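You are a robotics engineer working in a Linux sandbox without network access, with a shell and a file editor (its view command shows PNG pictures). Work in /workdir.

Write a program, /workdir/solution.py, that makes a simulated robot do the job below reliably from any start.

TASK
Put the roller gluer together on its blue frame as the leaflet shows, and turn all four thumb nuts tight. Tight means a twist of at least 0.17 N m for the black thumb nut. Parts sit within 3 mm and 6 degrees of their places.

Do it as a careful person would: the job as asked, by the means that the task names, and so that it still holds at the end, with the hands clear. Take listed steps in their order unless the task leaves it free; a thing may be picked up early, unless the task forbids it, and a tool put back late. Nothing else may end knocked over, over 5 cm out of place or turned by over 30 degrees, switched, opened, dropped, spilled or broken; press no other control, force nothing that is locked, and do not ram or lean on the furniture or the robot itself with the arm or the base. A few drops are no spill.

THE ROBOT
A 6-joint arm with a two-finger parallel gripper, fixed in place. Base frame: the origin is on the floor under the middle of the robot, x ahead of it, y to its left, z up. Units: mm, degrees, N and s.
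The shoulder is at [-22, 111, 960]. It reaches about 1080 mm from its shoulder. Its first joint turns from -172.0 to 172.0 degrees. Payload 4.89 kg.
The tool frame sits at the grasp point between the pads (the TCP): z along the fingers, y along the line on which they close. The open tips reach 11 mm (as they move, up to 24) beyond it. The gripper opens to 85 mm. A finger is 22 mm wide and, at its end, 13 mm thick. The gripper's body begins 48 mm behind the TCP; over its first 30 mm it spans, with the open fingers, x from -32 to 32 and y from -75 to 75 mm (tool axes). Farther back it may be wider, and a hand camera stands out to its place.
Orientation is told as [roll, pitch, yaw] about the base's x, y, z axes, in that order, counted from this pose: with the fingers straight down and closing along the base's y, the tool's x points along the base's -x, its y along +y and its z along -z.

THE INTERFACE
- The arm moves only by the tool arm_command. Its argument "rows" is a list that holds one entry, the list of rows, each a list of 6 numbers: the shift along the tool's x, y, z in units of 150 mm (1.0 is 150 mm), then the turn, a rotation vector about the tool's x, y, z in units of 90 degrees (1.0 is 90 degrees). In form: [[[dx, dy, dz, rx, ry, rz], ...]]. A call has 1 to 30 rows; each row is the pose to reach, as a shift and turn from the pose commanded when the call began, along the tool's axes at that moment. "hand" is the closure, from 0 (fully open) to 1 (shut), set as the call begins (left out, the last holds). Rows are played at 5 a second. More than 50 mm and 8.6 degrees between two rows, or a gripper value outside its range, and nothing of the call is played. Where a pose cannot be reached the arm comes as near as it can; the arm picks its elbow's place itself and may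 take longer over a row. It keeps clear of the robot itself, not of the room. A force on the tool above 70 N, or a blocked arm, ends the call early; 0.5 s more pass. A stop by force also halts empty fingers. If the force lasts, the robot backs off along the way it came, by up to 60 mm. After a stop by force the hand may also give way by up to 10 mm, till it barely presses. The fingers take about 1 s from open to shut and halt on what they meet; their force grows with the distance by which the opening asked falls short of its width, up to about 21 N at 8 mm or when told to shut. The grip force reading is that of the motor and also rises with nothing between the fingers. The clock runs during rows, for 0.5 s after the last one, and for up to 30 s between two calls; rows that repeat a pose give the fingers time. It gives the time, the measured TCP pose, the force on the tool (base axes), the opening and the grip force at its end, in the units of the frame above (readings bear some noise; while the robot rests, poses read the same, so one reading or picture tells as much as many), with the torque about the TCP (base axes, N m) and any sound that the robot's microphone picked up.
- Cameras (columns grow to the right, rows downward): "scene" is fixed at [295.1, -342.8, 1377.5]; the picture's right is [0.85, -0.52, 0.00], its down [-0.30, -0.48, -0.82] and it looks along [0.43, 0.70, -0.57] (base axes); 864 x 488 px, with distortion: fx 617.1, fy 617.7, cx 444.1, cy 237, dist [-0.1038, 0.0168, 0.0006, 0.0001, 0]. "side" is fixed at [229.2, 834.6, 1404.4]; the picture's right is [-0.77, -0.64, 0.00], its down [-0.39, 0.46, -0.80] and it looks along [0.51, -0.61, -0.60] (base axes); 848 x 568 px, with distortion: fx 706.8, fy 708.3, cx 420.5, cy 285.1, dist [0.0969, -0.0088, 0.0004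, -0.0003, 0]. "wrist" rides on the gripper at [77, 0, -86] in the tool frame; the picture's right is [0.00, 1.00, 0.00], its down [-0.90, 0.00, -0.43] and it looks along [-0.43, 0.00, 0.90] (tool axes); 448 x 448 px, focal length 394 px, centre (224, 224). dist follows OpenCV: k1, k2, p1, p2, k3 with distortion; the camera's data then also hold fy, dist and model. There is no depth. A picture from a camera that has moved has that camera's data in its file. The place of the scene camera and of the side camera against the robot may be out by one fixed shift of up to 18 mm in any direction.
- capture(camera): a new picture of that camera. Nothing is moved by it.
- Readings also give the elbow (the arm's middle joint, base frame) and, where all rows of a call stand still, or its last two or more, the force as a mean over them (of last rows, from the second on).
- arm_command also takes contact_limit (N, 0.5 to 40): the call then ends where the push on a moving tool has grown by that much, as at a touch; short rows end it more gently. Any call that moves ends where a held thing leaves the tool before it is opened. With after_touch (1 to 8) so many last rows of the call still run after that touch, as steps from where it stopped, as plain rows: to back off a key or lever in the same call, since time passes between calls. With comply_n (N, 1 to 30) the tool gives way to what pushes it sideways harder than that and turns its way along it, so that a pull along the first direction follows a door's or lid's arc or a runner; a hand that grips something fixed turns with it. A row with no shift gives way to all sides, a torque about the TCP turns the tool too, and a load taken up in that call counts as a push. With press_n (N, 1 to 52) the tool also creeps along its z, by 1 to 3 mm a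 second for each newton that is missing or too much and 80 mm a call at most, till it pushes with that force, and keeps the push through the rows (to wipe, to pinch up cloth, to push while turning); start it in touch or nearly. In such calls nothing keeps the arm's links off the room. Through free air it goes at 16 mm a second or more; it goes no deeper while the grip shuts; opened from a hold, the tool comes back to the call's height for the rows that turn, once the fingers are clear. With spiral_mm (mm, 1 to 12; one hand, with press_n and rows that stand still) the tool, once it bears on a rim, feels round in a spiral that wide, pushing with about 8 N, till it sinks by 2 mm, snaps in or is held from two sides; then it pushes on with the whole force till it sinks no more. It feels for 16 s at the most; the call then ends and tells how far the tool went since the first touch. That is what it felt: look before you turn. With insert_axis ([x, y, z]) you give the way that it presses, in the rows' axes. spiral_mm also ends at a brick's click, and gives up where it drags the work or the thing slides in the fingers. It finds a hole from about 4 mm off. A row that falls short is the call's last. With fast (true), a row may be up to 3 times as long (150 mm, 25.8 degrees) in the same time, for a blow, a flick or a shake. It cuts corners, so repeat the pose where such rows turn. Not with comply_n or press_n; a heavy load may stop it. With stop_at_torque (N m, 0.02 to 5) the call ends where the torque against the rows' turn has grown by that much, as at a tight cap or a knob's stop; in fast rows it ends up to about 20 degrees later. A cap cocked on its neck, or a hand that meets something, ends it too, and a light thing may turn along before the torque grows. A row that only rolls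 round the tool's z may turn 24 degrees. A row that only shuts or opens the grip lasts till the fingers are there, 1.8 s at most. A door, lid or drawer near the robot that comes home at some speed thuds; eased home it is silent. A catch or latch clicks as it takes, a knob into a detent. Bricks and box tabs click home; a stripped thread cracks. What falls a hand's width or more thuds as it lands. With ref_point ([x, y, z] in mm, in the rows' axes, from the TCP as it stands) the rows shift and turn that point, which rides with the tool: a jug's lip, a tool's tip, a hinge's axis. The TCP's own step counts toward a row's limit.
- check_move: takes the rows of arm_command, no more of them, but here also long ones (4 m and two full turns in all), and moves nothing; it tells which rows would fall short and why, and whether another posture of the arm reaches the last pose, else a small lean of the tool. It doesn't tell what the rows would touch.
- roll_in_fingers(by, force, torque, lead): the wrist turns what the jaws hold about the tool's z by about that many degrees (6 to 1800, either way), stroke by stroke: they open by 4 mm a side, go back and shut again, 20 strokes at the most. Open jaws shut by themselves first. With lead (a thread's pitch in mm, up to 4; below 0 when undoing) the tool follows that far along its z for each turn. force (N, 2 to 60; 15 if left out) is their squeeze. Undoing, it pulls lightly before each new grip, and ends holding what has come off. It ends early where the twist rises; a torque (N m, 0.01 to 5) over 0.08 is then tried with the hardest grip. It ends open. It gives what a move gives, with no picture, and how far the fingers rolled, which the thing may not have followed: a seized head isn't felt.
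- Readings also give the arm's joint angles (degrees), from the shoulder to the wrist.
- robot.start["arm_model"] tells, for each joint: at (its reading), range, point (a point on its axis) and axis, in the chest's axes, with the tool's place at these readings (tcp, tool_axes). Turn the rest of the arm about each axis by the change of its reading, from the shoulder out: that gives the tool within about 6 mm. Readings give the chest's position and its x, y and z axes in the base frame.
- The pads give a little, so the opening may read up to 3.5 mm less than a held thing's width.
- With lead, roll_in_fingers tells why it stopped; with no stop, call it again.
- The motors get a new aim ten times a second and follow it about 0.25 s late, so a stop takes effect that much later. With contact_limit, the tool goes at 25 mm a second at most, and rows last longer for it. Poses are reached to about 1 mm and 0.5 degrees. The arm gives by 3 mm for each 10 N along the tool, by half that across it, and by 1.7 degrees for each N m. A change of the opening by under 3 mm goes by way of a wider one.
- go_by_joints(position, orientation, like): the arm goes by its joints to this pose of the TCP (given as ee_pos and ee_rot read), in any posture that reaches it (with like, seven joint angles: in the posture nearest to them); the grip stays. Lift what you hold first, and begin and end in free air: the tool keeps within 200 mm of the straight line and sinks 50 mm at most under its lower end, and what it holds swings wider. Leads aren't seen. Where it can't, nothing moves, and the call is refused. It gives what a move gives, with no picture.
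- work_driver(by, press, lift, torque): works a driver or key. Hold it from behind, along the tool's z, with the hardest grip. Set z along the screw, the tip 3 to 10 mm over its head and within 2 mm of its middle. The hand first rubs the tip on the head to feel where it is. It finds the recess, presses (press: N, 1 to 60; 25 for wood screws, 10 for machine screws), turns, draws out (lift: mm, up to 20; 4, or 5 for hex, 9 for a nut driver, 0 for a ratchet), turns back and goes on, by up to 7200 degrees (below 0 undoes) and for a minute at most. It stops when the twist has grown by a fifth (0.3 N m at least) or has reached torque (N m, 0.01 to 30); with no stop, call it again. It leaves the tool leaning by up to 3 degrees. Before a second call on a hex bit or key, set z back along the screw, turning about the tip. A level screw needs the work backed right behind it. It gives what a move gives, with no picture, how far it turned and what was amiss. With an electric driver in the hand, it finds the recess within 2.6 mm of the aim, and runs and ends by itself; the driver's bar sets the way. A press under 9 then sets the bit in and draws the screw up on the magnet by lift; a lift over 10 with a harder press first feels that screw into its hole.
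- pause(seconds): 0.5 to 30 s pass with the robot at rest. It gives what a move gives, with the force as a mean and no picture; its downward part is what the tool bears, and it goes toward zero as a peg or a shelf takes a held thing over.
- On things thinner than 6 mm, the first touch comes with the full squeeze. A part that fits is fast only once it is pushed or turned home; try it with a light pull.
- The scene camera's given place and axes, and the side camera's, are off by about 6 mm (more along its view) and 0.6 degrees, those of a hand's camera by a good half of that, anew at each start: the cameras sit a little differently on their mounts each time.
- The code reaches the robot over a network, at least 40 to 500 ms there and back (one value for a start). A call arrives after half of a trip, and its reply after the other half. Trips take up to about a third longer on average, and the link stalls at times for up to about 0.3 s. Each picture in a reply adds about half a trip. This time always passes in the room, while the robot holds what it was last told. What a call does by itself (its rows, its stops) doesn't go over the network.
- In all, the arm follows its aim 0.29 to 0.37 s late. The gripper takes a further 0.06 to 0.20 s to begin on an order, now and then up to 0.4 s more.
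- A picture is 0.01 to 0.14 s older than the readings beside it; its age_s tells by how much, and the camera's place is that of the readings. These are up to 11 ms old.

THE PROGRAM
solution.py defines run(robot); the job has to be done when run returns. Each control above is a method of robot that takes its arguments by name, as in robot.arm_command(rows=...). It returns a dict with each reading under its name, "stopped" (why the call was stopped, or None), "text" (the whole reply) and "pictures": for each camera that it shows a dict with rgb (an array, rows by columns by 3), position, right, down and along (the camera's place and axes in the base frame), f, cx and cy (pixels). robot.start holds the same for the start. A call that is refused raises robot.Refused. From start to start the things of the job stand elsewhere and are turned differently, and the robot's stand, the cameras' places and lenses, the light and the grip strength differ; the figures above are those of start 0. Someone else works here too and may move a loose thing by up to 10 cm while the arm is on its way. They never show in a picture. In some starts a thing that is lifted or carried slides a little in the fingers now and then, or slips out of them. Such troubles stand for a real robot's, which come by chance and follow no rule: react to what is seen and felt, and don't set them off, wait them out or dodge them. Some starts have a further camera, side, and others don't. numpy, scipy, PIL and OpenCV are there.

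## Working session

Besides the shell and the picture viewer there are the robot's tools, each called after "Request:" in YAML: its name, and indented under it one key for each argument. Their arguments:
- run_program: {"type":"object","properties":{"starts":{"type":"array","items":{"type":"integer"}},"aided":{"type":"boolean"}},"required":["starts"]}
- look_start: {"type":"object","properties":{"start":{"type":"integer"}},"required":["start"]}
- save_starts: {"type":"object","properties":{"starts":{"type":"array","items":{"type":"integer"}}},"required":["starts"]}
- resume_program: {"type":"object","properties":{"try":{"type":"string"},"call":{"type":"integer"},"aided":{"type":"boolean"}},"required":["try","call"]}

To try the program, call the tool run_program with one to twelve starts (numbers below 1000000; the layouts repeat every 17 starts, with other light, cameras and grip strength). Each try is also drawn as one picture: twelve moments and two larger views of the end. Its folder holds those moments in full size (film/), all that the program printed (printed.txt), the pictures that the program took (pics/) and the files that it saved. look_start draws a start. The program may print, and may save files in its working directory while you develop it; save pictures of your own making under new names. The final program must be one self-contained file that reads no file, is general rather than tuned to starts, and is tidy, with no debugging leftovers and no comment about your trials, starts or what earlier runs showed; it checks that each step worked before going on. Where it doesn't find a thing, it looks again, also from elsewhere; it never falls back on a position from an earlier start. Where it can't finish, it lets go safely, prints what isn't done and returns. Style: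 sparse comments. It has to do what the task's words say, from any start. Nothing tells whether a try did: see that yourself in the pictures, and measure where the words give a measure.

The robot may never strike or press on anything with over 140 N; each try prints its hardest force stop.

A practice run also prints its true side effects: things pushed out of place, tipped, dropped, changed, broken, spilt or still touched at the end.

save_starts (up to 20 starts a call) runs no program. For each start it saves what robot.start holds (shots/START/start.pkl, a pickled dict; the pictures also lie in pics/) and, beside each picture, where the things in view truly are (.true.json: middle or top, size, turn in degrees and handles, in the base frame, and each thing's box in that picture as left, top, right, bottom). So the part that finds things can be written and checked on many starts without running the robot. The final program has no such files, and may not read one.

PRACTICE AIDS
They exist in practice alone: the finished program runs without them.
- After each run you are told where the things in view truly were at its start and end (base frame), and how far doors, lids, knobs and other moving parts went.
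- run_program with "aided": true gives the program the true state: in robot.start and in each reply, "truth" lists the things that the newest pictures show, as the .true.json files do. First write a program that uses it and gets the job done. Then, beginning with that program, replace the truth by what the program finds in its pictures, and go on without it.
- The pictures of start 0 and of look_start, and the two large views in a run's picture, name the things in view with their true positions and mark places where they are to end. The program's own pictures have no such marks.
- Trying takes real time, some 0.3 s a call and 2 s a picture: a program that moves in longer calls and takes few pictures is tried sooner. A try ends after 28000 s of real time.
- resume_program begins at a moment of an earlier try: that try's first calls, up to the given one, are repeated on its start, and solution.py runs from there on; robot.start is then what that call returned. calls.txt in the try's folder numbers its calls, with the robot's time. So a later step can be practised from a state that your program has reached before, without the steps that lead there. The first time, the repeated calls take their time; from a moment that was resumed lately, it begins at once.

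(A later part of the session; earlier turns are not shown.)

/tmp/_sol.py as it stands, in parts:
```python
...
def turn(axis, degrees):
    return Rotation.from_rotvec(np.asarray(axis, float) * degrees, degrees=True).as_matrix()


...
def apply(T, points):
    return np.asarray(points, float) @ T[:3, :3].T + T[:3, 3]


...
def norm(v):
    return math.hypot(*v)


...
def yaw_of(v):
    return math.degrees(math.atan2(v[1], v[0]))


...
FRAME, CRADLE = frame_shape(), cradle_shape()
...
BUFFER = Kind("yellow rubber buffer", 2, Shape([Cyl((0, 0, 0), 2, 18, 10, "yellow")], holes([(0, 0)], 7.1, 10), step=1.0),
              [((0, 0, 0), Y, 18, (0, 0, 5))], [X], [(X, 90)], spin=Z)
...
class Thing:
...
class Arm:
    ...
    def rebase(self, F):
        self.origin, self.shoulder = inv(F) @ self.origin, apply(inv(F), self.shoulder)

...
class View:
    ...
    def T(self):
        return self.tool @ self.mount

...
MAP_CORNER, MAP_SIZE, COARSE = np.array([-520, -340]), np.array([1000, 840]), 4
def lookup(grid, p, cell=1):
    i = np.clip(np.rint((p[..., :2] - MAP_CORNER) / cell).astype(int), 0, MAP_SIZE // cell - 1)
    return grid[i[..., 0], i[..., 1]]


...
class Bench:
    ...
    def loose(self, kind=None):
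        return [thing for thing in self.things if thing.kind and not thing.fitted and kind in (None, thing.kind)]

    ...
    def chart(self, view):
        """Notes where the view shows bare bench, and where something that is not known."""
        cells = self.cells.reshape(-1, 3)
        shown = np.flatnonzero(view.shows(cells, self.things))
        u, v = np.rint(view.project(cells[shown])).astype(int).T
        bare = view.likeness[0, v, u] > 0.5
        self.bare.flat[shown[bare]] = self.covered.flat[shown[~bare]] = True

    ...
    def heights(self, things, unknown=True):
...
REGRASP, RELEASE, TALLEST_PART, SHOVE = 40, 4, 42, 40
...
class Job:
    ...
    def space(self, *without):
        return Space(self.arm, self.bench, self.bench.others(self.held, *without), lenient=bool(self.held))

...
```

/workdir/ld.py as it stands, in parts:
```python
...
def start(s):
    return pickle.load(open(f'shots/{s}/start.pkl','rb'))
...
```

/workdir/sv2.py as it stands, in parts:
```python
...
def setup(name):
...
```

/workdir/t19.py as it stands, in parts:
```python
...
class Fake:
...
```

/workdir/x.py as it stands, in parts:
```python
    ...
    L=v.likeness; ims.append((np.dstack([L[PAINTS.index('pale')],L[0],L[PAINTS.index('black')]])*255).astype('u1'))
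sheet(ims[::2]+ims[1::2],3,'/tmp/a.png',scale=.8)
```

```bash
cd /workdir && cat src/a_geom.py src/b_model.py
```

```text
import collections
import contextlib
import copy
import functools
import itertools
import math
import re

import cv2
import numpy as np
from scipy import ndimage
from scipy.spatial.transform import Rotation

X, Y, Z = np.eye(3)
DOWN = np.diag([-1.0, 1.0, -1.0])


# ---------------------------------------------------------------- poses

def turn(axis, degrees):
    return Rotation.from_rotvec(np.asarray(axis, float) * degrees, degrees=True).as_matrix()


def pose(p=(0, 0, 0), R=None):
    T = np.eye(4)
    T[:3, 3] = p
    if R is not None:
        T[:3, :3] = R
    return T


def flat(x, y, z, yaw=0.0):
    return pose((x, y, z), turn(Z, yaw))


def inv(T):
    return pose(-T[:3, :3].T @ T[:3, 3], T[:3, :3].T)


def apply(T, points):
    return np.asarray(points, float) @ T[:3, :3].T + T[:3, 3]


def shifted(T, by):
    return pose(T[:3, 3] + by, T[:3, :3])


def nudged(T, d):
    """T shifted by d[:3] and turned about its own origin by d[3:] degrees, in the outer axes."""
    return pose(T[:3, 3] + d[:3], turn(d[3:], 1) @ T[:3, :3])


def rotvec(R):
    return Rotation.from_matrix(R).as_rotvec(degrees=True)


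def norm(v):
    return math.hypot(*v)


def cross(a, b):
    return np.array([a[1] * b[2] - a[2] * b[1], a[2] * b[0] - a[0] * b[2], a[0] * b[1] - a[1] * b[0]])


def unit(v):
    return np.asarray(v, float) / max(norm(v), 1e-12)


def angle(a, b):
    return math.degrees(math.acos(np.clip(unit(a) @ unit(b), -1, 1)))


def yaw_of(v):
    return math.degrees(math.atan2(v[1], v[0]))


def gap(A, B):
    return norm(A[:3, 3] - B[:3, 3]), norm(rotvec(A[:3, :3] @ B[:3, :3].T))


# ---------------------------------------------------------------- solids

class Box:
    def __init__(self, centre, size, paint=None):
        self.c, self.h, self.paint = np.array(centre, float), np.array(size, float) / 2, paint

    def distance(self, p):
        q = np.abs(p - self.c) - self.h
        return np.linalg.norm(np.maximum(q, 0), axis=-1) + np.minimum(q.max(-1), 0)

    def span(self, o, d):
        middle, half = (self.c[:, None] - o) / d, self.h[:, None] / np.abs(d)
        return (middle - half).max(0), (middle + half).min(0)

    def edges(self, step):
        for k in range(3):
            n = max(2, round(2 * self.h[k] / step))
            for i in (-1, 1):
                for j in (-1, 1):
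                    p = np.tile(np.roll([0.0, i, j], k), (n, 1))
                    p[:, k] = (np.arange(n) + 0.5) * 2 / n - 1
                    yield self.c + p * self.h, np.tile(np.eye(3)[k], (n, 1))

    def outline(self, eye, step):
        return []

    def skin(self, step):
        axes = [np.linspace(-1, 1, max(2, math.ceil(2 * h / step) + 1)) for h in self.h]
        g = np.stack(np.meshgrid(*axes), -1).reshape(-1, 3)
        return self.c + g[np.abs(g).max(1) > 0.999] * self.h


class Cyl:
    def __init__(self, centre, axis, diameter, length, paint=None):
        self.c, self.k, self.r, self.l, self.paint = np.array(centre, float), axis, diameter / 2, length / 2, paint
        self.a, self.u, self.v = np.roll(np.eye(3), -axis, 0)

    def distance(self, p):
        p = p - self.c
        a, b = np.hypot(p @ self.u, p @ self.v) - self.r, np.abs(p[..., self.k]) - self.l
        return np.hypot(np.maximum(a, 0), np.maximum(b, 0)) + np.minimum(np.maximum(a, b), 0)

    def span(self, o, d):
        (oa, ou, ov), (da, du, dv) = ([w[(self.k + i) % 3] for i in range(3)] for w in (o - self.c[:, None], d))
        a, b = du * du + dv * dv, ou * du + ov * dv
        root = a * self.r ** 2 - (ou * dv - ov * du) ** 2
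        s, middle, half = np.sqrt(np.maximum(root, 0)), -oa / da, self.l / np.abs(da)
        return np.maximum((-b - s) / a, middle - half), np.where(root > 0, np.minimum((s - b) / a, middle + half), -1e9)

    def ring(self, step):
        t = np.linspace(0, 2 * np.pi, max(12, round(2 * np.pi * self.r / step)), endpoint=False)[:, None] + 0.1
        return np.cos(t) * self.u + np.sin(t) * self.v

    def edges(self, step):
        out = self.ring(step)
        for end in (-1, 1):
            yield self.c + end * self.l * self.a + self.r * out, np.cross(self.a, out)

    def outline(self, eye, step):
        e = eye - self.c
        e = e - (e @ self.a) * self.a
        if norm(e) < 1.2 * self.r:
            return []
        n = max(2, round(2 * self.l / step))
        line = self.c + ((np.arange(n) + 0.5) * 2 / n - 1)[:, None] * self.l * self.a
        cos = self.r / norm(e)
        side = np.cross(self.a, unit(e)) * math.sqrt(1 - cos * cos)
        return [(line + self.r * (cos * unit(e) + s * side), np.tile(self.a, (n, 1))) for s in (-1, 1)]

    def skin(self, step):
        out = self.ring(step)
        along = np.linspace(-self.l, self.l, max(2, math.ceil(2 * self.l / step) + 1))
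        rings = [(t, self.r) for t in along] + [(t, r) for t in along[[0, -1]] for r in np.arange(self.r - step, 0, -step)]
        return self.c + np.concatenate([t * self.a + r * out for t, r in rings])


class Shape:
    """A union of boxes and cylinders, less some cuts."""

    def __init__(self, solids, cuts=(), step=2.0):
        self.solids, self.cuts, self.step = solids, cuts, step
        found = [(p, t, np.full(len(p), i if i < len(solids) else 0))
                 for i, s in enumerate([*solids, *cuts]) for p, t in s.edges(step)]
        p, t, owner = map(np.concatenate, zip(*found))
        u = np.cross(t, np.where(np.abs(t[:, 2:]) > 0.9, X, Z))
        u = np.where(np.abs(t[:, :1]) + np.abs(t[:, 2:]) < 1e-6, X, u)
        u /= np.linalg.norm(u, axis=1, keepdims=True)
        v = np.cross(t, u)
        filled = sum(self.distance(p + 0.4 * (math.cos(a) * u + math.sin(a) * v)) < 0
                     for a in (np.arange(8) + 0.5) * np.pi / 4)
        crease = filled % 4 != 0
        self.points, self.tangents, self.owner = p[crease], t[crease], owner[crease]
        skin = np.concatenate([s.skin(4.0) for s in solids])
        self.skin = skin[self.distance(skin) < 0.005]
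        self.lo, self.hi = self.skin.min(0), self.skin.max(0)
        self.radius = float(np.linalg.norm(self.skin, axis=1).max())
        self.bounds = Box((self.lo + self.hi) / 2, self.hi - self.lo + 1)
        self.corners = np.stack(np.meshgrid(*zip(self.lo, self.hi)), -1).reshape(-1, 3)

    def distance(self, p):
        d = np.min([s.distance(p) for s in self.solids], 0)
        for cut in self.cuts:
            d = np.maximum(d, -cut.distance(p))
        return d

    def cast(self, o, d):
        """Where rays o + t d first meet the shape (inf for a miss), and which solid they meet."""
        shape = np.broadcast_shapes(o.shape, d.shape)
        o, d = (np.broadcast_to(w, shape).reshape(-1, 3).T.copy() for w in (o, np.where(np.abs(d) < 1e-7, 1e-7, d)))
        depth, which = np.full(d.shape[1], np.inf), np.zeros(d.shape[1], int)
        near, far = self.bounds.span(o, d)
        close = np.flatnonzero(near < far)
        if len(close):
            o, d, hits = o[:, close], d[:, close], []
            holes = [cut.span(o, d) for cut in self.cuts]
            for solid in self.solids:
                near, far = solid.span(o, d)
                for a, b in holes:
                    near = np.where((a <= near + 1e-6) & (b > near), b, near)
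                hits.append(np.where((near < far - 1e-6) & (far > 0), near, np.inf))
            depth[close], which[close] = np.min(hits, 0), np.argmin(hits, 0)
        return depth.reshape(shape[:-1]), which.reshape(shape[:-1])

    def hides(self, eye, p, slack=0.7):
        d = p - eye
        length = np.sqrt(np.einsum("ij,ij->i", d, d))
        return self.cast(eye, d / length[:, None])[0] < length - slack

    def seen_edges(self, eye):
        found = [(self.points, self.tangents, self.owner)]
        for i, solid in enumerate(self.solids):
            found += [(p, t, np.full(len(p), i)) for p, t in solid.outline(eye, self.step)]
        p, t, owner = map(np.concatenate, zip(*found))
        seen = ~self.hides(eye, p) & (self.distance(p) > -0.2)
        return p[seen], t[seen], owner[seen]


# ---------------------------------------------------------------- the kit

BENCH = 740.0
POST_STUDS = ((52, 19.5), (-52, -19.5))
FEED_STUDS = ((26, -68), (26, -123))


def frame_shape():
    solids = [Box((0, 0, 5.15), (147.2, 88.2, 10.3), "blue"), Box((10.3, -89.7, 5.15), (58.3, 95.2, 10.3), "blue"),
              Box((11, -92.85, 31.8), (45.3, 79.2, 53.5), "blue")]
    for i in (-1, 1):
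        solids += [Box((52 * i, 0, 14.3), (11.6, 30, 18.6), "blue"), Box((24.8 * i, 0, 10.8), (2.1, 38.3, 11.7), "blue"),
                   Box((0, 37.8 * i, 10.8), (28.2, 2.1, 11.7), "blue")]
        for j in (-1, 1):
            solids += [Box((52 * i, 19.5 * j, 55.1), (10.8, 12.7, 100.3), "blue"), Cyl((67 * i, 36 * j, 11), 2, 6.8, 3, "pale")]
    solids += [Cyl((x, y, 114.65), 2, 5.85, 29.3, "pale") for x, y in POST_STUDS]
    solids += [Cyl((x, y, 68.3), 2, 5.85, 36.6, "pale") for x, y in FEED_STUDS]
    return Shape(solids, step=3.0)


def cradle_shape():
    walls = [Box((52 * i, 0, 18.5), (12, 109, 37), "wood") for i in (-1, 1)]
    return Shape([Box((0, 0, 2.8), (116, 109, 5.6), "wood"), *walls],
                 [Box((52 * i, 28 * j, 34), (12.02, 12.4, 6.02)) for i in (-1, 1) for j in (-1, 1)], step=3.0)


def bearing_shape(height, paint, notches):
    flanges = [Box((8.1 * i, 0, 0), (3, 34, height), paint) for i in (-1, 1)]
    cuts = [cut for k in notches for cut in (Cyl((0, 0, height / 2 * k), 0, 10.4, 19.22),
                                             Box((0, 0, (height / 2 + 0.49) * k), (19.22, 10.4, 1)))]
    return Shape([Box((0, 0, 0), (13.2, 24, height), paint), *flanges], cuts, step=1.5)


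def roller_shape(diameter, length, paint, handwheel):
    solids = [Cyl((0, 0, 0), 0, diameter, length, paint), Cyl((0, 0, 0), 0, 16, 82, "pale")]
    if handwheel:
        return Shape(solids + [Cyl((9, 0, 0), 0, 10, 144, "pale"), Cyl((84, 0, 0), 0, 41.6, 11.4, "black")])
    return Shape(solids + [Cyl((0, 0, 0), 0, 10, 126, "pale")])


def pan_shape():
    walls = [Box((20.5 * i, 0, 0), (2.4, 69.8, 24), "orange") for i in (-1, 1)]
    ends = [Box((0, 33.6 * i, 0), (43.4, 2.6, 24), "orange") for i in (-1, 1)]
    return Shape([Box((0, 0, -10.6), (41.4, 67.8, 2.8), "orange"), *walls, *ends])


def holes(places, diameter, depth, z=0):
    return [Cyl((x, y, z), 2, diameter, depth + 0.02) for x, y in places]


def tip_reach(width):
    """How far the finger tips stand beyond the TCP."""
    return np.sqrt(57.15 ** 2 - (np.minimum(width, 86) / 2 - 4.9) ** 2) - 32.5


@functools.lru_cache(None)
def hand_shape(width, whole=True):
    tip, y = tip_reach(width), width / 2
    solids = []
    for i in (-1, 1):
        solids += [Box((0, i * (y + 3.3), tip - 19), (22, 6.6, 38)), Box((0, i * (y + 10), tip - 23), (15, 7, 46)),
                   Box((0, i * (y + 17), tip - 52), (27, 28, 19)), Box((0, i * (y + 7), tip - 48), (39, 13, 18))]
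    if whole:
        for i in (-1, 1):
            solids += [Box((0, i * (y + 31.5), tip - 0.2 * width - 46), (13, 14, 40)),
                       Box((0, i * (min(y, 34) + 25), -50), (27, 38, 30)), Box((0, i * 56, -79), (27, 38, 34))]
        solids += [Box((0, 0, -66), (40, 2 * max(y + 8, 38), 36)), Cyl((0, 0, -66), 2, 64, 36), Cyl((0, 0, -163), 2, 78, 158),
                   Box((79.5, 0, -101.5), (33, 26, 41)), Box((-42, 0, -101.5), (22, 40, 35))]
    return Shape(solids, step=10.0)


class Kind:
    """A sort of part. A grip is (middle, closing axis, width, half size of the patch that the pads can bear on)."""

    def __init__(self, name, count, shape, grips, same, rests, spin=None):
        self.name, self.count, self.shape, self.grips, self.spin = name, count, shape, grips, spin
        self.paint = shape.solids[0].paint
        self.same = [np.eye(3)] + [turn(axis, 180) for axis in same]
        self.rests = [np.eye(3)] + [turn(axis, degrees) for axis, degrees in rests]
        body = shape.solids[0].skin(4.0) if spin is X else shape.skin
        self.radius = math.sqrt(np.ptp(body[:, 0]) * np.ptp(body[:, 1]) / math.pi)

    def resting(self, R, x, y):
        return pose((x, y, -(self.shape.skin @ R[2]).min()), R)


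def bearing(name, height, paint, notches):
    grips = [((0, 0, 0), X, 19.2, (0, 17, height / 2)), ((0, 0, 0), Y, 34, (9.6, 0, height / 2))]
    both = len(notches) == 2
    return Kind(name, 2, bearing_shape(height, paint, notches), grips, [Z, X, Y] if both else [Z],
                [(X, 90), (Y, 90)] + ([] if both else [(X, 180)]))


def roller(name, diameter, length, paint, handwheel):
    grips = [((0, 0, 0), Y, diameter, (length / 2, 0, 0)), ((0, 0, diameter / 4 + 4), X, length, (0, 8, diameter / 4 - 4.5))]
    grips += [((x, 0, 0), Y, 16, (8, 0, 0)) for x in (length / 2 + 14, -length / 2 - 14)]
    return Kind(name, 1, roller_shape(diameter, length, paint, handwheel), grips, [] if handwheel else [Z], [], spin=X)


FRAME, CRADLE = frame_shape(), cradle_shape()
LOWER = bearing("brass lower bearing", 21, "brass", [1])
MIDDLE = bearing("white middle bearing", 41, "pale", [-1, 1])
TOP = bearing("red top bearing", 21, "red", [-1])
GLUE_ROLLER = roller("brass glue roller", 47.6, 17.4, "brass", True)
PRESS_ROLLER = roller("green press roller", 32, 44, "green", False)
PAN = Kind("orange glue pan", 1, pan_shape(),
           [((0, 0, 0), Y, 70, (22, 0, 12)), ((0, 0, 0), X, 44, (0, 35, 12)),
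            *(((20.5 * i, 0, 0), X, 2.6, (0, 32, 12)) for i in (-1, 1)), *(((0, 33.5 * i, 0), Y, 2.6, (19, 0, 12)) for i in (-1, 1))],
           [Z], [(X, 180), (Y, 90), (X, 90)])
BRIDGE = Kind("silver bridge plate", 1,
              Shape([Box((0, 0, -9), (128, 58, 8), "pale"), Box((0, 0, 3), (39, 11.6, 20), "pale")], holes(POST_STUDS, 7.6, 8, -9)),
              [((0, 0, 4), Y, 11.6, (19.5, 0, 9)), ((0, 0, -9), Y, 58, (64, 0, 4))], [Z], [(X, 142), (X, 180)])
FEED = Kind("cream feed plate", 1, Shape([Box((0, 0, 0), (58, 102, 10), "pale")], holes(((17, -36), (17, 19)), 7.5, 10)),
            [((0, 0, 0), X, 58, (0, 51, 5))], [], [(Y, 180)])
BAR = Kind("purple guide bar", 1, Shape([Box((0, 0, 0), (18, 80, 14), "purple")], holes(((0, -27.5), (0, 27.5)), 7.5, 14)),
           [((0, 0, 0), X, 18, (0, 40, 7)), ((0, 0, 0), Z, 14, (9, 40, 0)), ((0, 0, 0), Y, 80, (9, 0, 7))], [Z, X, Y], [(Y, 90)])
BUFFER = Kind("yellow rubber buffer", 2, Shape([Cyl((0, 0, 0), 2, 18, 10, "yellow")], holes([(0, 0)], 7.1, 10), step=1.0),
              [((0, 0, 0), Y, 18, (0, 0, 5))], [X], [(X, 90)], spin=Z)
NUT = Kind("black thumb nut", 4,
           Shape([Cyl((0, 0, 2.35), 2, 22.8, 11.2, "black"), Cyl((0, 0, -5), 2, 13.5, 6, "black")], holes([(0, 0)], 6.1, 16), step=1.0),
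           [((0, 0, 2.1), Y, 23.5, (0, 0, 5.9))], [], [(X, 180), (X, 90)], spin=Z)
KINDS = [PRESS_ROLLER, GLUE_ROLLER, PAN, BAR, TOP, BUFFER, LOWER, BRIDGE, FEED, MIDDLE, NUT]


# The leaflet's steps: the part, its place, how far above that it first meets the frame, and how far it may slide down by itself.
Step = collections.namedtuple("Step", "kind goal entry slide", defaults=(0,))
HOVER = 6
STEPS = [Step(PAN, flat(0, 0, 23), 6, 4),
         *(Step(LOWER, flat(x, 0, 34.5), 83, 28) for x in (-52, 52)),
         Step(GLUE_ROLLER, flat(0, 0, 45), 67),
         *(Step(MIDDLE, flat(x, 0, 65.5), 62) for x in (-52, 52)),
         Step(PRESS_ROLLER, flat(0, 0, 86), 26),
         *(Step(TOP, flat(x, 0, 96.5), 21) for x in (-52, 52)),
         Step(BRIDGE, flat(0, 0, 120), 23),
         *(Step(BUFFER, flat(x, y, 120), 15) for x, y in POST_STUDS),
         *(Step(NUT, flat(x, y, 133), 5) for x, y in POST_STUDS),
         Step(FEED, flat(9, -87, 64), 28.5),
         Step(BAR, flat(26, -95.5, 76), 18.5),
         *(Step(NUT, flat(x, y, 91), 4.5) for x, y in FEED_STUDS)]


class Thing:
    def __init__(self, shape, T, kind=None):
        self.shape, self.T, self.kind = shape, T, kind
        self.fitted, self.tight, self.shunned, self.cached = False, False, [], (None, None)

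    def relief(self):
        """The lowest corner of the thing's outline in plan, and its heights from there in cells of 1 mm."""
        if self.cached[0] is not self.T:
            plan = apply(self.T, self.shape.skin)[:, :2]
            lo, hi = np.floor(plan.min(0)).astype(int) - 1, np.ceil(plan.max(0)).astype(int) + 2
            above = np.stack(np.meshgrid(np.arange(lo[0], hi[0]), np.arange(lo[1], hi[1]), [500], indexing="ij"), -1)[:, :, 0]
            depth = self.shape.cast(apply(inv(self.T), above), -self.T[2, :3])[0]
            self.cached = self.T, (lo, np.maximum(500 - depth, 0))
        return self.cached[1]

    def hides(self, eye, p):
        back = inv(self.T)
        return self.shape.hides(apply(back, eye), apply(back, p))
```

```bash
cd /workdir && cat src/c_arm.py src/e_world.py; cat t19.py; cat hook.py
```

```text
# ---------------------------------------------------------------- the arm

UPPER_ARM, FOREARM, SIDE_OFFSET, WRIST_LINK, HAND_LENGTH = 425.0, 392.0, 134.0, 100.0, 242.0
TIGHTENING_TORQUE, ENOUGH_TORQUE, THREAD_PITCH = 0.25, 0.195, 1.0


def closure(width):
    return float(np.clip(1 - width / 85, 0, 1))


class Arm:
    """Poses are told in the working axes, into which origin takes the base frame."""

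    def __init__(self, robot):
        self.robot, start = robot, robot.start
        self.origin, self.mount, self.offsets, self.view = flat(0, 0, -BENCH), GIVEN_MOUNT.copy(), [], None
        first_joint = np.array(start["arm_model"]["point"][0]) @ np.array(start["chest axes"])
        self.shoulder = apply(self.origin, start["chest position"] + first_joint)
        self.note(start)

    def note(self, reply):
        self.reading = pose(reply["ee_pos"], Rotation.from_euler("xyz", reply["ee_rot"], degrees=True).as_matrix() @ DOWN)
        self.width, self.force = reply["grip_width"], self.origin[:3, :3] @ reply["contact_force"]
        self.stopped, self.text = reply.get("stopped"), reply["text"]

    @property
    def tool(self):
        return self.origin @ shifted(self.reading, np.median(self.offsets, 0) if self.offsets else 0)

    def rebase(self, F):
        self.origin, self.shoulder = inv(F) @ self.origin, apply(inv(F), self.shoulder)

    def look(self):
        view = View(self.robot.capture(camera="wrist")["pictures"]["wrist"], self.origin, self.mount, self.width)
        self.offsets.append((inv(self.origin) @ view.tool - self.reading)[:3, 3])
        self.view = view
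        return view

    def would_show(self, T, points, others):
        view = copy.copy(self.view)
        view.tool = T
        return view.shows(points, others, border=12).mean()

    def links(self, p, z):
        """For a TCP and tool axis: the arm plane's normal, the last link's direction, and the forearm's end."""
        wrist = p - HAND_LENGTH * z - self.shoulder
        bearing = math.atan2(wrist[1], wrist[0]) - math.asin(SIDE_OFFSET / max(norm(wrist[:2]), SIDE_OFFSET))
        side = np.array([-math.sin(bearing), math.cos(bearing), 0])
        out = unit(cross(z, side))
        return side, out, wrist - WRIST_LINK * out - SIDE_OFFSET * side

    def roll(self, T):
        out = self.links(T[:3, 3], T[:3, 2])[1]
        return math.degrees(math.atan2(T[:3, 0] @ cross(out, T[:3, 2]), -T[:3, 0] @ out))

    def rolled(self, p, z, roll):
        out = self.links(p, z)[1]
        x = turn(z, roll) @ -out
        return pose(p, np.column_stack([x, cross(z, x), z]))

    def slack(self, T):
        return UPPER_ARM + FOREARM - norm(self.links(T[:3, 3], T[:3, 2])[2])

    def reaches(self, T, spare=1.5):
        side, _, end = self.links(T[:3, 3], T[:3, 2])
        return (norm(end) < UPPER_ARM + FOREARM - spare and end @ cross(side, Z) > 170
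                and T[2, 2] < -0.3 and abs(self.roll(T)) < 165)

    def within_reach(self, T):
        return shifted(T, 1.15 * max(1.5 - self.slack(T), 0) * unit((self.shoulder - T[:3, 3]) * (1, 1, 0)))

    def bones(self, T):
        """Points along the middle of the forearm and wrist."""
        side, out, end = self.links(T[:3, 3], T[:3, 2])
        length = min(norm(end), UPPER_ARM + FOREARM)
        ahead = (UPPER_ARM ** 2 - FOREARM ** 2 + length ** 2) / (2 * length)
        elbow = unit(end) * ahead + cross(unit(end), side) * math.sqrt(max(UPPER_ARM ** 2 - ahead ** 2, 0))
        knee = end + SIDE_OFFSET * side
        return self.shoulder + np.concatenate([np.linspace(elbow, end, 13)[5:-1], np.linspace(end - 25 * side, knee, 6),
                                               np.linspace(knee - 10 * out, knee + WRIST_LINK * out, 4)])

    def line(self, A, B, step, swing=7.0):
        """Poses from A to B on a straight line, rolling the way that the last joint allows."""
        r0, r1 = self.roll(A), self.roll(B)
        if gap(A, B)[1] < 3:
            r1 = r0 + (r1 - r0 + 180) % 360 - 180
        n = max(1, math.ceil(max(norm(B[:3, 3] - A[:3, 3]) / step, gap(A, B)[1] / swing, abs(r1 - r0) / swing)))
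        while True:
            poses = [self.rolled(A[:3, 3] + (B - A)[:3, 3] * t, unit(A[:3, 2] + (B - A)[:3, 2] * t), r0 + (r1 - r0) * t)
                     for t in np.arange(1, n + 1) / n]
            if all(gap(a, b)[1] < 8.2 for a, b in zip([A] + poses, poses)) or n > 150:
                return poses
            n += 1 + n // 5

    def play(self, poses, **options):
        """Runs through the poses; False if something ended that early."""
        origin = self.tool
        for i in range(0, len(poses), 30):
            steps = [inv(origin) @ T for T in poses[i:i + 30]]
            rows = [[float(v) for v in np.r_[D[:3, 3] / 150, rotvec(D[:3, :3]) / 90]] for D in steps]
            self.note(self.robot.arm_command(rows=[rows], **options))
            if self.stopped or "out of reach" in self.text:
                return False
            origin = poses[i + len(rows) - 1]
        return True

    def rows(self, path, step):
        """Poses about this far apart along a path."""
        rows, last, before = [], self.tool, self.tool
        for corner in path:
            for T in self.line(before, corner, step / 3, 2.7):
                if gap(last, T)[0] > step or gap(last, T)[1] > 8:
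                    rows, last = rows + [before], before
                before = T
            before = corner
        return rows + path[-1:]

    def move(self, T, step=30.0, rest=1, **options):
        return self.play(self.line(self.tool, T, step) + [T] * rest, **options)

    def twist(self, degrees):
        """Screws a nut down; True once it is tight."""
        self.note(self.robot.roll_in_fingers(by=degrees, torque=TIGHTENING_TORQUE, lead=THREAD_PITCH))
        slipped = re.search(r"at about ([\d.]+) N m", self.text)
        return "rose to the torque" in self.text or bool(slipped) and float(slipped[1]) > ENOUGH_TORQUE

    def feel(self, press, radius):
        """Presses straight down and circles until what is held sinks in."""
        axis = [float(v) for v in -self.tool[2, :3]]
        self.note(self.robot.arm_command(rows=[[[0.0] * 6] * 2], press_n=press, spiral_mm=radius, insert_axis=axis))

    def grip(self, width):
        self.play([self.tool] * 2, hand=closure(width))


# ---------------------------------------------------------------- the bench, in the frame's axes

ON_BENCH = leeway((3, 3, 0), (0, 0, 5))
MAP_CORNER, MAP_SIZE, COARSE = np.array([-520, -340]), np.array([1000, 840]), 4


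def lookup(grid, p, cell=1):
    i = np.clip(np.rint((p[..., :2] - MAP_CORNER) / cell).astype(int), 0, MAP_SIZE // cell - 1)
    return grid[i[..., 0], i[..., 1]]


def grown(grid, by):
    return cv2.dilate(grid, cv2.getStructuringElement(cv2.MORPH_ELLIPSE, (2 * by + 1, 2 * by + 1)))


def levelled(kind, T):
    """The same pose of a round part, spun on its axis so that its y is level."""
    if kind.spin is None or abs(T[2, :3] @ kind.spin) > 0.999:
        return T
    axis = T[:3, :3] @ kind.spin
    y = unit(np.cross(Z, axis))
    return pose(T[:3, 3], np.column_stack([axis, y, np.cross(axis, y)] if kind.spin is X else [np.cross(y, axis), y, axis]))


def rested(kind, T):
    """The pose made level if the part lies nearly flat on the bench."""
    if kind.spin is not X:
        up = np.eye(3)[np.abs(T[2, :3]).argmax()] * np.sign(T[2, :3])
        flat_pose = kind.resting(turn(unit(cross(T[:3, :3] @ up, Z)), angle(T[:3, :3] @ up, Z)) @ T[:3, :3], *T[:2, 3])
        if gap(T, flat_pose)[0] < 3 and gap(T, flat_pose)[1] < 8:
            T = flat_pose
    return levelled(kind, T)


def apart(a, b):
    return b.shape.distance(apply(inv(b.T) @ a.T, a.shape.skin)).min()


def possible(thing, others):
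    """Whether a thing could lie there: sunk into nothing, and borne by something; a roller may lie on a part not yet found."""
    near = [other for other in others if norm((other.T - thing.T)[:3, 3]) < other.shape.radius + thing.shape.radius + 5]
    clearance = min([apply(thing.T, thing.shape.skin)[:, 2].min()] + [apart(thing, other) for other in near])
    return -3.5 < clearance < (22 if thing.kind.spin is X else 4)


class Sighting:
    """A pose of a part fitted to views, and how well it fits."""

    def __init__(self, kind, T, views, spread, others, reaches=(4, 3, 2, 1.5)):
        views = [view for view in views if view.shows(apply(T, kind.shape.skin[::7]), others).mean() > 0.15]
        self.T, self.colour, self.edges, self.evidence, self.share, self.ground = T, 0, 0, -1e9, 0, 0
        if not views:
            return
        T, found, count = refine(kind.shape, T, views, spread, others, reaches)
        self.T, self.edges, self.evidence = T, found / max(count, 20), found - 1.8 * (count - found)
        stencils = [Stencil(view, kind.shape, T, others) for view in views]
        self.colour, self.share = colour_score(stencils, T[None])[0], max(s.share for s in stencils)
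        self.ground = np.concatenate([s.ground(T, others) for s in stencils] + [[0]]).mean()

    @property
    def merit(self):
        return self.colour + self.edges + min(self.ground, 0.6) / 2

    @property
    def sound(self):
        return self.colour > 0.35 and self.edges > 0.55 and self.merit > 1.5 or self.colour > 0.1 and self.edges > 0.88

    @property
    def plausible(self):
        """Good enough for a part that is expected there."""
        return self.sound or self.colour > 0.15 and self.edges > 0.7


class Bench:
    def __init__(self):
        self.things, self.doubtful = [Thing(FRAME, np.eye(4))], []
        axes = [np.arange(a, a + n, COARSE) for a, n in zip(MAP_CORNER, MAP_SIZE)]
        self.cells = np.stack(np.meshgrid(*axes, [0], indexing="ij"), -1)[:, :, 0].astype(float)
        self.bare, self.covered, self.foreign = np.zeros((3, *self.cells.shape[:2]), bool)

    def others(self, *things):
        return [thing for thing in self.things if thing not in things]

    def loose(self, kind=None):
        return [thing for thing in self.things if thing.kind and not thing.fitted and kind in (None, thing.kind)]

    def missing(self):
        return [kind for kind in KINDS for _ in range(kind.count - sum(thing.kind is kind for thing in self.things))]

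    def lose(self, thing):
        self.things.remove(thing)
        self.doubtful.append(thing)

    def pinned(self, thing):
        """Whether another loose part lies over this one."""
        above = cv2.erode(self.heights([other for other in self.loose() if other is not thing], False), np.ones((3, 3)))
        p = apply(thing.T, thing.shape.skin)
        return (lookup(above, p) - p[:, 2]).max() > 8

    def chart(self, view):
        """Notes where the view shows bare bench, and where something that is not known."""
        cells = self.cells.reshape(-1, 3)
        shown = np.flatnonzero(view.shows(cells, self.things))
        u, v = np.rint(view.project(cells[shown])).astype(int).T
        bare = view.likeness[0, v, u] > 0.5
        self.bare.flat[shown[bare]] = self.covered.flat[shown[~bare]] = True

    def within(self, p):
        """Whether a place is on the known bench, and not on something that stood there before the work began."""
        away = np.linalg.norm((self.cells - p)[..., :2], axis=2)
        return self.bare[away < 70].any() and self.foreign[away < 12].sum() < 12

    def unknown(self):
        """Coarse heights for what is not modelled: low clutter anywhere, and the leaflets that lean back behind the work."""
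        clutter = cv2.morphologyEx((self.covered & ~self.bare).astype(np.uint8), cv2.MORPH_OPEN, np.ones((3, 3)))
        behind = self.cells[..., 1]
        bare = cv2.morphologyEx(self.bare.astype(np.uint8), cv2.MORPH_OPEN, np.ones((3, 3))) > 0
        foot = ndimage.grey_closing(np.where(bare, behind, -1e3).max(1), 21)
        known = (foot > 200) & ((behind > foot[:, None]) & (clutter > 0)).any(1)
        usual = np.median(foot[known]) if known.any() else 1e3
        foot = np.where(known, foot, np.maximum(foot, usual))
        return np.maximum(18 * clutter, np.clip(1.8 * (behind - foot[:, None]), 0, 290)).astype(np.float32)

    def heights(self, things, unknown=True):
        grid = np.repeat(np.repeat(self.unknown(), COARSE, 0), COARSE, 1) if unknown else np.zeros(MAP_SIZE, np.float32)
        for thing in things:
            lo, patch = thing.relief()
            i, j = lo - MAP_CORNER
            if min(i, j) >= 0:
                window = grid[i:i + patch.shape[0], j:j + patch.shape[1]]
                np.maximum(window, patch[:window.shape[0], :window.shape[1]], out=window)
        return grid

    def floors(self, kind, place, view):
        """The heights of the known surfaces on which a part seen in this direction could be lying."""
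        middle = kind.resting(np.eye(3), 0, 0)[2, 3]
        z = np.arange(140.0, 2, -1)
        below = lookup(self.heights(self.things, False), view.at_height(view.project(place), z[:, None] + middle))
        found = z[np.abs(below - z) <= 0.5]
        return [*found[np.diff(found, prepend=999) < -8][:2], 0]

    def guesses(self, kind, place, view, others, tumbled):
        poses, floors = [], self.floors(kind, place, view) if tumbled else [0]
        for rest, floor in itertools.product(kind.rests if tumbled else kind.rests[:1], floors):
            upright = abs(rest[2, 2]) > 0.9
            for yaw in range(0, 360 if kind is GLUE_ROLLER or not upright else 1 if kind.spin is Z else 180, 15):
                T = kind.resting(turn(Z, yaw) @ rest, 0, 0)
                poses.append(pose(view.at_height(view.project(place), T[2, 3] + floor), T[:3, :3]))
        return scan(kind.shape, view, poses, 0.6 * kind.radius, others)

    def identify(self, kind, guesses, views, others, tumbled):
        """The best fit that can be had from these guesses."""
        shape, (top, T) = kind.shape, guesses[0]
        views = sorted(views, key=lambda v: norm(v.eye - T[:3, 3]) / (0.01 + v.shows(apply(T, shape.skin[::7]), others).mean() ** 2))[:3]
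        found = []
        for score, T in guesses[:10 if tumbled else 4]:
            if score < 0.6 * top or found and max(s.merit for s in found) > 1.95 and not tumbled:
                break
            found.append(Sighting(kind, search(shape, T, views, ON_BENCH, others, 1)[0], views, ON_BENCH, others))
            if tumbled or kind.spin is X:
                ray = np.r_[unit(views[0].eye - T[:3, 3]) * 12, 0, 0, 0]
                spread = np.column_stack([leeway(3, (0, 10, 6) if kind.spin is X else 12, T[:3, :3]), ray])
                T = search(shape, nudged(T, ray), views, spread, others, 4)[0]
                found.append(Sighting(kind, T, views, spread / 2, others))
        best = max(found, key=lambda s: s.merit)
        flips = [turn(axis, 180) for axis in ((X, Y, Z) if tumbled else (Z,) if kind in (FEED, GLUE_ROLLER) else ())]
        rivals = [Sighting(kind, best.T @ pose(R=R), views, leeway((2, 2, 1), 1), others)
                  for R in flips if not any(np.allclose(R, S) for S in kind.same)]
        return max([best] + [s for s in rivals if s.colour > best.colour - 0.1], key=lambda s: s.evidence)

    def find(self, kind, views, tumbled=False, but=None):
        """Yields sightings of parts of this kind that are not yet known, the likeliest first."""
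        def new(p, view):
            alike = [t for t in self.others(but)[1:] if any(s.paint == kind.paint for s in t.shape.solids)]
            return view.shows(p + [(0, 0, 0), (5, 0, 0), (-5, 0, 0), (0, 5, 0), (0, -5, 0)], alike).mean() > 0.5

        height, leads = kind.resting(np.eye(3), 0, 0)[2, 3], []
        spots = [(contrast, p, view) for view in (views[-1:] if tumbled else views)
                 for contrast, p in blobs(view, kind.paint, kind.radius, height) if not tumbled or self.within(p)]
        spots.sort(key=lambda spot: -spot[0])
        for contrast, p, view in spots:
            if len(leads) < 12 and contrast > 0.25 * spots[0][0] and sum(norm(p - q) < 20 for _, q, _ in leads) < 2 and new(p, view):
                leads.append((self.guesses(kind, p, view, self.others(but), tumbled), p, view))
        for guesses, p, view in sorted(leads, key=lambda lead: -lead[0][0][0])[:2 * kind.count + 3]:
            if guesses[0][0] > 0.2 and new(p, view):
                seen = self.identify(kind, guesses, views, self.others(but), tumbled)
                if seen.sound and seen.ground > 0.35 and possible(Thing(kind.shape, seen.T, kind), self.others(but)):
                    yield seen

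    def find_cradle(self, views):
        guesses = [scan(CRADLE, view, [flat(p[0], p[1], 0, yaw) for yaw in range(0, 180, 15)], 24, self.things)[0]
                   for view in views for contrast, p in blobs(view, "wood", 60, 20) if contrast > 0.15 and norm(p) < 320]
        guesses, fits = sorted(guesses, key=lambda guess: -guess[0])[:2], []
        for (_, guess), yaw in itertools.product(guesses, (0, 90)):
            T, score = search(CRADLE, guess @ flat(0, 0, 0, yaw), views, leeway((8, 8, 0), (0, 0, 5)), self.things)
            T, found, count = refine(CRADLE, T, views, ON_BENCH, self.things, (8, 6, 4, 3, 2, 1.5))
            if score > 0.3:
                fits.append((found / max(count, 1), T))
        if fits:
            self.things.append(Thing(CRADLE, max(fits, key=lambda fit: fit[0])[1]))

    def find_in_place(self, step, view):
        """Adds the step's part if it has dropped into its place, or hangs on the way there."""
        kind = step.kind
        if kind in self.missing():
            seen = max((Sighting(kind, step.goal @ flat(0, 0, height), [view], leeway((1.5, 1.5, 3), 2), self.things)
                        for height in np.arange(0, step.entry + 3, 4)), key=lambda s: s.merit)
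            if seen.sound and possible(Thing(kind.shape, seen.T, kind), self.things):
                self.things.append(Thing(kind.shape, levelled(kind, seen.T), kind))

    def stock(self, views, fallen=None):
        """Adds the parts that the views show, up to the number in the kit; fallen kinds may lie any way up."""
        for kind in KINDS:
            missing, found = self.missing().count(kind), []
            if not missing or fallen is not None and kind not in fallen:
                continue
            for seen in self.find(kind, views, tumbled=fallen is not None):
                found.append((seen.merit, Thing(kind.shape, rested(kind, seen.T), kind)))
                self.things.append(found[-1][1])
                if sum(merit > 1.9 for merit, _ in found) >= missing:
                    break
            for _, thing in sorted(found, key=lambda item: -item[0])[missing:]:
                self.things.remove(thing)

    def follow(self, thing, views, free=False):
        """Fits a known part anew to these views; False if they do not show it there."""
        kind, others = thing.kind, self.others(thing)
        free = free or kind.spin is X or abs(apply(thing.T, thing.shape.skin)[:, 2].min()) > 0.01
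        spread = leeway(2, 2) if free else ON_BENCH
        seen = Sighting(kind, thing.T, views, spread, others)
        if not seen.sound or seen.merit < 1.8:
            rival = Sighting(kind, search(thing.shape, thing.T, views, 2 * spread, others)[0], views, spread, others)
            seen = max(seen, rival, key=lambda s: s.merit)
        if seen.plausible:
            thing.T = rested(kind, seen.T)
        return seen.plausible
# planning dry run on cached layouts: t19.py "[(arrangement, frame pose), ...]"
from sv2 import *
import sys
class Fake:
    def __init__(s,st): s.start=st
def dry(j,i,moves=None):
    th=pickle.load(open(f'cache/things{j}.pkl','rb')); V,_=setup(j)
    job=Job(Fake(ld.start(i))); B=job.bench; arm=job.arm
    B.things+=[Thing(KN[n].shape if n else CRADLE,T,KN.get(n)) for n,T in th[1:]]
    for v in V: B.chart(v)
    if moves: moves(job)
    arm.rebase(pickle.load(open(f'cache/{i}.pkl','rb'))[0]); out=[]
    def take(thing,plan,*p):
        job.held,job.hold,job.grip_width=thing,inv(plan.H),plan.width; arm.reading=inv(arm.origin)@thing.T@plan.G
        if plan.cost>22 or not plan.direct: out.append(f'{len(job.done)+1}:{thing.kind.name.split(" ",1)[1]} c{plan.cost:.0f} w{plan.width:.0f} t{tilt(thing.T@plan.G):.0f}'+('' if plan.direct else '>aside'))
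        return plan
    def lay_down():
        job.held.T=rested(job.held.kind,job.parking()); job.held=None
    def shove(thing,T,way): out.append(f'{len(job.done)+1}:SHOVE {thing.kind.name} {way[:2]} t{tilt(T):.0f} z{apply(T,hand_shape(1).skin)[:,2].min():.1f}'); thing.T=shifted(thing.T,36*way)
    job.take,job.lay_down,job.shove=take,lay_down,shove
    try:
        for n,step in enumerate(STEPS):
            for _ in range(8):
                job.fetch(step)
                if job.held:
                    if not job.space().seat(step,inv(job.hold),job.grip_width+1): out.append('NOSEAT'); lay_down(); continue
                    job.held.T,job.held.fitted,job.held=step.goal,True,None; job.done.append(step); break
            else: raise Unfinished('LOOP')
    except Unfinished as e: out.append('FAIL '+str(e))
    return out
if __name__=='__main__':
    for j,i in eval(sys.argv[1]):
        if os.path.exists(f'cache/things{j}.pkl'): t=time.time(); print(j,i,dry(j,i),round(time.time()-t),flush=True)
# development hook: logging, overlays, state for resume
import pickle, os, time
from PIL import Image
np.set_printoptions(suppress=True, precision=2, linewidth=200)
RESUME = None; LIMIT = [2700]
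LOG = open('log.txt', 'w')
TRUTH = [None]; CALLS = [0]; T0 = time.time(); NV = [0]
def log(*a):
    print(f'[{CALLS[0]} {time.time()-T0:.0f}s]', *a, file=LOG, flush=True)
class Spy:
    def __init__(s, r): s._r = r; s.start = r.start; s.Refused = r.Refused
    def __getattr__(s, k):
        f = getattr(s._r, k)
        def g(**kw):
            CALLS[0] += 1
            if time.time() - T0 > LIMIT[0]: LIMIT[0] = 1e9; raise Unfinished('DEV TIME LIMIT')
            r = f(**kw)
            if r.get('truth'): TRUTH[0] = r['truth']
            if k not in ('capture', 'pause') and (r.get('stopped') and 'as was asked' not in r['stopped'] or k != 'arm_command' or 'spiral_mm' in kw or 'reach' in r['text'] or 'sound' in r['text'].lower() or 'heard' in r['text'].lower()):
                log('  ', k, {a: b for a, b in kw.items() if a != 'rows'}, '->', ' | '.join(l for l in r['text'].split('\n') if not l.startswith(('clock','ee_','joint','elbow','chest','contact_f','ft_','grip_w','grasp_f')))[:500])
            return r
        return g
def brief(v):
    if isinstance(v, Thing): return f'<{v.kind.name} {v.T[:3,3].round(1)}>'
    if isinstance(v, Step): return f'<step {v.kind.name} {v.goal[:3,3]}>'
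    if isinstance(v, Plan): return f'<plan c{v.cost:.0f} w{v.width:.0f}/{v.opening:.0f} G{v.G[:3,3].round(0)} t{tilt(v.G):.0f}{"" if v.direct else " ASIDE"}>'
    if isinstance(v, Seat): return f'<seat c{v.cost:.0f} up{v.above:.1f}>'
    if isinstance(v, (bool, np.bool_, int, float, str)) or v is None: return str(v)
    return '.'
def trace(cls, name):
    f = getattr(cls, name)
    def g(self, *a, **k):
        log(name, *map(brief, a))
        try: r = f(self, *a, **k)
        except Exception as e:
            log('  !!', name, type(e).__name__, e); raise
        if r is not None: log('  =', name, brief(r))
        return r
    setattr(cls, name, g)
for n in 'take close_in lay_down set_aside uncover insert lower recover start_thread tighten seek shove confirm second_view withdraw'.split():
    if hasattr(Job, n): trace(Job, n)
trace(Bench, 'lose')
_look = Arm.look
def look(self):
    v = _look(self); NV[0] += 1; v.n = NV[0]; v.call = CALLS[0]
    return v
Arm.look = look
def overlay(view, shape, T, name):
    K = 2; im = cv2.resize(np.clip(view.rgb, 0, 255).astype('u1'), None, fx=K, fy=K, interpolation=cv2.INTER_CUBIC)
    p = apply(T, shape.seen_edges(apply(inv(T), view.eye))[0]); p = p[view.shows(p)]
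    for u in (view.project(p) + .5) * K - .5: cv2.circle(im, (int(round(u[0])), int(round(u[1]))), 0, (255, 0, 255), -1)
    Image.fromarray(im).save(name, quality=92)
LAST = []
_S = Sighting.__init__
def S(self, *a, **k):
    _S(self, *a, **k); LAST.append(self)
Sighting.__init__ = S
def q(): return ' '.join(f'({s.colour:.2f} {s.edges:.2f} {s.ground:.2f} sh{s.share:.1f})' for s in LAST)
def dump(job): return dict(things=[(t.kind and t.kind.name, t.T, t.fitted) for t in job.bench.things], held=job.held and job.bench.things.index(job.held), hold=job.hold)
JOB = [None]
def keep(view, what, **k):
    pickle.dump(dict(rgb=view.rgb.astype('f2'), tool=view.tool, mount=view.mount, width=JOB[0].arm.width, what=what, truth=TRUTH[0], **dump(JOB[0]), **k), open(f'v{view.n:03d}_{what}.pkl', 'wb'))
_vo = Job.view_of
def view_of(self, *a, **k):
    v = _vo(self, *a, **k); keep(v, 'seek'); log('   view', v.n, np.array(a[0]).round(), 'missing', [k.name for k in self.bench.missing()]); return v
Job.view_of = view_of
_stock = Bench.stock
def stock(self, views, fallen=None):
    tumbled = fallen is not None; old = list(self.things); _stock(self, views, fallen); new = [t for t in self.things if t not in old]
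    if len(old) > 2 and new: log('   found', tumbled, *[brief(t) + f' up{t.T[2,:3].round(2)}' for t in new])
Bench.stock = stock
_accept = Job.accept
def accept(self, step, thing):
    T = thing.T; r = _accept(self, step, thing)
    if r or gap(T, step.goal)[0] < 30: log('ACCEPT' if r else 'REJECT', len(self.done), step.kind.name, (T - step.goal)[:3, 3])
    return r
Job.accept = accept
_follow = Bench.follow
def follow(self, thing, views, *a, **k):
    LAST.clear(); T = thing.T
    if len(views) == 1: keep(views[0], 'follow', index=self.things.index(thing))
    r = _follow(self, thing, views, *a, **k)
    log('   follow', [v.n for v in views], thing.kind.name, r, q(), 'd', (thing.T - T)[:3, 3], rotvec(thing.T[:3, :3] @ T[:3, :3].T).round(1))
    overlay(views[-1], thing.shape, thing.T, f'o{views[-1].n:03d}.jpg')
    return r
Bench.follow = follow
_held = Job.sight_held
def held(self, view):
    LAST.clear(); H = self.hold; keep(view, 'held'); r = _held(self, view)
    F, a, b = refine(FRAME, np.eye(4), [view], leeway((1, 1, .1), .05), self.bench.things[1:])
    log('   held', view.n, r, q(), 'd', (self.hold - H)[:3, 3], rotvec(self.hold[:3, :3] @ H[:3, :3].T).round(1), 'w', self.arm.width, 'frame', F[:3, 3], a, b)
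    overlay(view, self.held.shape, view.tool @ self.hold, f'o{view.n:03d}.jpg')
    return r
Job.sight_held = held
_play = Arm.play
def play(self, poses, **k):
    r = _play(self, poses, **k); T = poses[-1]
    if 'contact_limit' in k or 'press_n' in k or not r: log('      play', r, 'to', T[:3, 3], 'err', (self.tool - T)[:3, 3], f'{gap(self.tool, T)[1]:.2f} f', self.force.round(1))
    return r
Arm.play = play
PROBE = False
_lower = Job.lower
def lower(self, step, place, above):
    r = _lower(self, step, place, above); arm = self.arm
    log('      at', (arm.tool @ self.hold - place)[:3, 3], 'shift', (place - step.goal)[:3, 3])
    if r and PROBE and step.kind is not NUT:
        A = arm.tool; B = raised(A, 2); out = []
        for d in ((1.5, 0, 0), (-1.5, 0, 0), (0, 1.5, 0), (0, -1.5, 0)):
            arm.play([raised(B, 1.5), shifted(B, d), shifted(B, d)]); arm.note(self.robot.pause(seconds=.5))
            out.append(f'{(arm.tool @ self.hold - place)[:2, 3]} f{arm.force[:2].round(1)}')
        log('      probe', *out); arm.play([raised(B, 2), A, A], contact_limit=5)
    return r
Job.lower = lower
def save_state(job):
    a = job.arm
    pickle.dump(dict(dump(job), bare=job.bench.bare, covered=job.bench.covered, foreign=job.bench.foreign, done=len(job.done), grip_width=job.grip_width,
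                     arm=(a.origin, a.mount, a.offsets, a.shoulder), nv=NV[0]), open(f'state{CALLS[0]:04d}.pkl', 'wb'))
def load_state(job, path):
    d = pickle.load(open(path, 'rb')); K = {k.name: k for k in KINDS}; b, a = job.bench, job.arm
    for n, T, fitted in d['things'][1:]:
        b.things.append(Thing(K[n].shape if n else CRADLE, T, K.get(n))); b.things[-1].fitted = fitted
    b.bare, b.covered, b.foreign, job.done, job.grip_width, job.hold = d['bare'], d['covered'], d['foreign'], STEPS[:d['done']], d['grip_width'], d['hold']
    job.held = b.things[d['held']] if d['held'] else None
    a.origin, a.mount, a.offsets, a.shoulder = d['arm']; NV[0] = d['nv']; CALLS[0] = int(path[-8:-4])
for n in ('fetch', 'insert'):
    def wrap(f):
        def g(self, *a):
            save_state(self); return f(self, *a)
        return g
    setattr(Job, n, wrap(getattr(Job, n)))
_survey = Job.survey
def survey(self):
    JOB[0] = self
    if RESUME:
        load_state(self, RESUME); self.arm.note(self.robot.pause(seconds=.5)); self.arm.look(); return
    _survey(self); pickle.dump(self.robot.start.get('truth'), open('truth0.pkl', 'wb')); log('survey', len(self.bench.things), 'missing', [k.name for k in self.bench.missing()], 'mount', self.arm.mount[:3, 3], 'origin', inv(self.arm.origin)[:3, 3])
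Job.survey = survey
_run = run
def run(robot):
    r = Spy(robot)
    if RESUME: r.start = dict(pickle.load(open('/workdir/shots/0/start.pkl', 'rb')), **robot.start)
    try: _run(r)
    except Exception:
        import traceback; log(traceback.format_exc()); raise
    log('END done', len(JOB[0].done)); print('done', len(JOB[0].done), 'calls', CALLS[0], f'{time.time()-T0:.0f}s')
```

```bash
cd /workdir && cat > t20.py <<'EOF'
from t19 import *
th=pickle.load(open('cache/things9.pkl','rb')); V,_=setup(9)
job=Job(Fake(ld.start(9))); B=job.bench; arm=job.arm
B.things+=[Thing(KN[n].shape if n else CRADLE,T,KN.get(n)) for n,T in th[1:]]
for v in V: B.chart(v)
arm.rebase(pickle.load(open('cache/9.pkl','rb'))[0])
for t in B.things[1:]: print(t.kind and t.kind.name, t.T[:3,3].round(1), round(yaw_of(t.T[:3,0])))
print('shoulder',arm.shoulder)
buf=min(B.loose(BUFFER),key=lambda t:norm(t.T[:3,3]-(62,-62,5)))
sp,wo=job.space(),job.space(buf)
room=wo.room(); middle=buf.T[:3,3]; body=apply(buf.T,buf.shape.skin)
for b in range(0,360,15):
    way=turn(Z,b)@X
    path = body + np.arange(5, SHOVE + 6, 5)[:, None, None] * way
    print(b, lookup(room, middle + SHOVE * way, COARSE).round(1), (lookup(wo.snug, path) > path[..., 2] + 1.5).mean(1).max().round(2))
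H=B.heights(B.things)
i,j=(np.array([-100,-220])-MAP_CORNER)
im=np.clip(H[i:i+340,j:j+300]*4,0,255).astype('u1').T[::-1]
bare=np.repeat(np.repeat(B.bare,4,0),4,1)[i:i+340,j:j+300].T[::-1]
rgb=np.dstack([im,np.where(bare,80,im),im])
from PIL import Image
Image.fromarray(rgb).resize((1020,900),0).save('/tmp/a.png')
EOF
OMP_NUM_THREADS=1 python t20.py
```

```text
None [-29.9 135.    0. ] 0
green press roller [-18.2 167.8  21.5] 47
brass glue roller [ 96.6 112.6  24. ] -80
orange glue pan [-218.2  141.8   12. ] 144
purple guide bar [-152.2  187.7    7. ] 1
red top bearing [-230.3    5.3   10.5] 170
red top bearing [-187.6  -19.2   10.5] -5
yellow rubber buffer [ 61.8 -61.9   5. ] -1
yellow rubber buffer [126.9  80.5   5. ] 1
brass lower bearing [-119.1   21.7   10.5] 33
brass lower bearing [-208.9 -130.6   10.5] 170
silver bridge plate [211.9  18.2  13. ] 82
cream feed plate [ 95.3 194.2   5. ] -8
white middle bearing [-152.  -118.7   20.5] 157
white middle bearing [-190.1   36.9   20.5] 7
black thumb nut [ 126.  -113.7    8. ] -1
black thumb nut [-130.5  -41.     8. ] -7
black thumb nut [ -68.3 -120.1    8. ] -4
black thumb nut [  79.7 -106.4    8. ] -4
shoulder [ 204.1  -515.92  219.1 ]
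0 26.8 0.0
15 24.3 0.0
30 20.0 0.04
45 16.0 0.14
60 4.0 0.35
75 0.0 0.62
90 0.0 0.8
105 0.0 0.94
120 0.0 0.74
135 0.0 0.67
150 0.0 0.7
165 0.0 0.83
180 0.0 1.0
195 0.0 1.0
210 0.0 1.0
225 0.0 0.95
240 0.0 0.49
255 8.0 0.04
270 4.0 0.17
285 0.0 0.76
300 0.0 0.71
315 4.0 0.19
330 14.4 0.0
345 23.3 0.0
```

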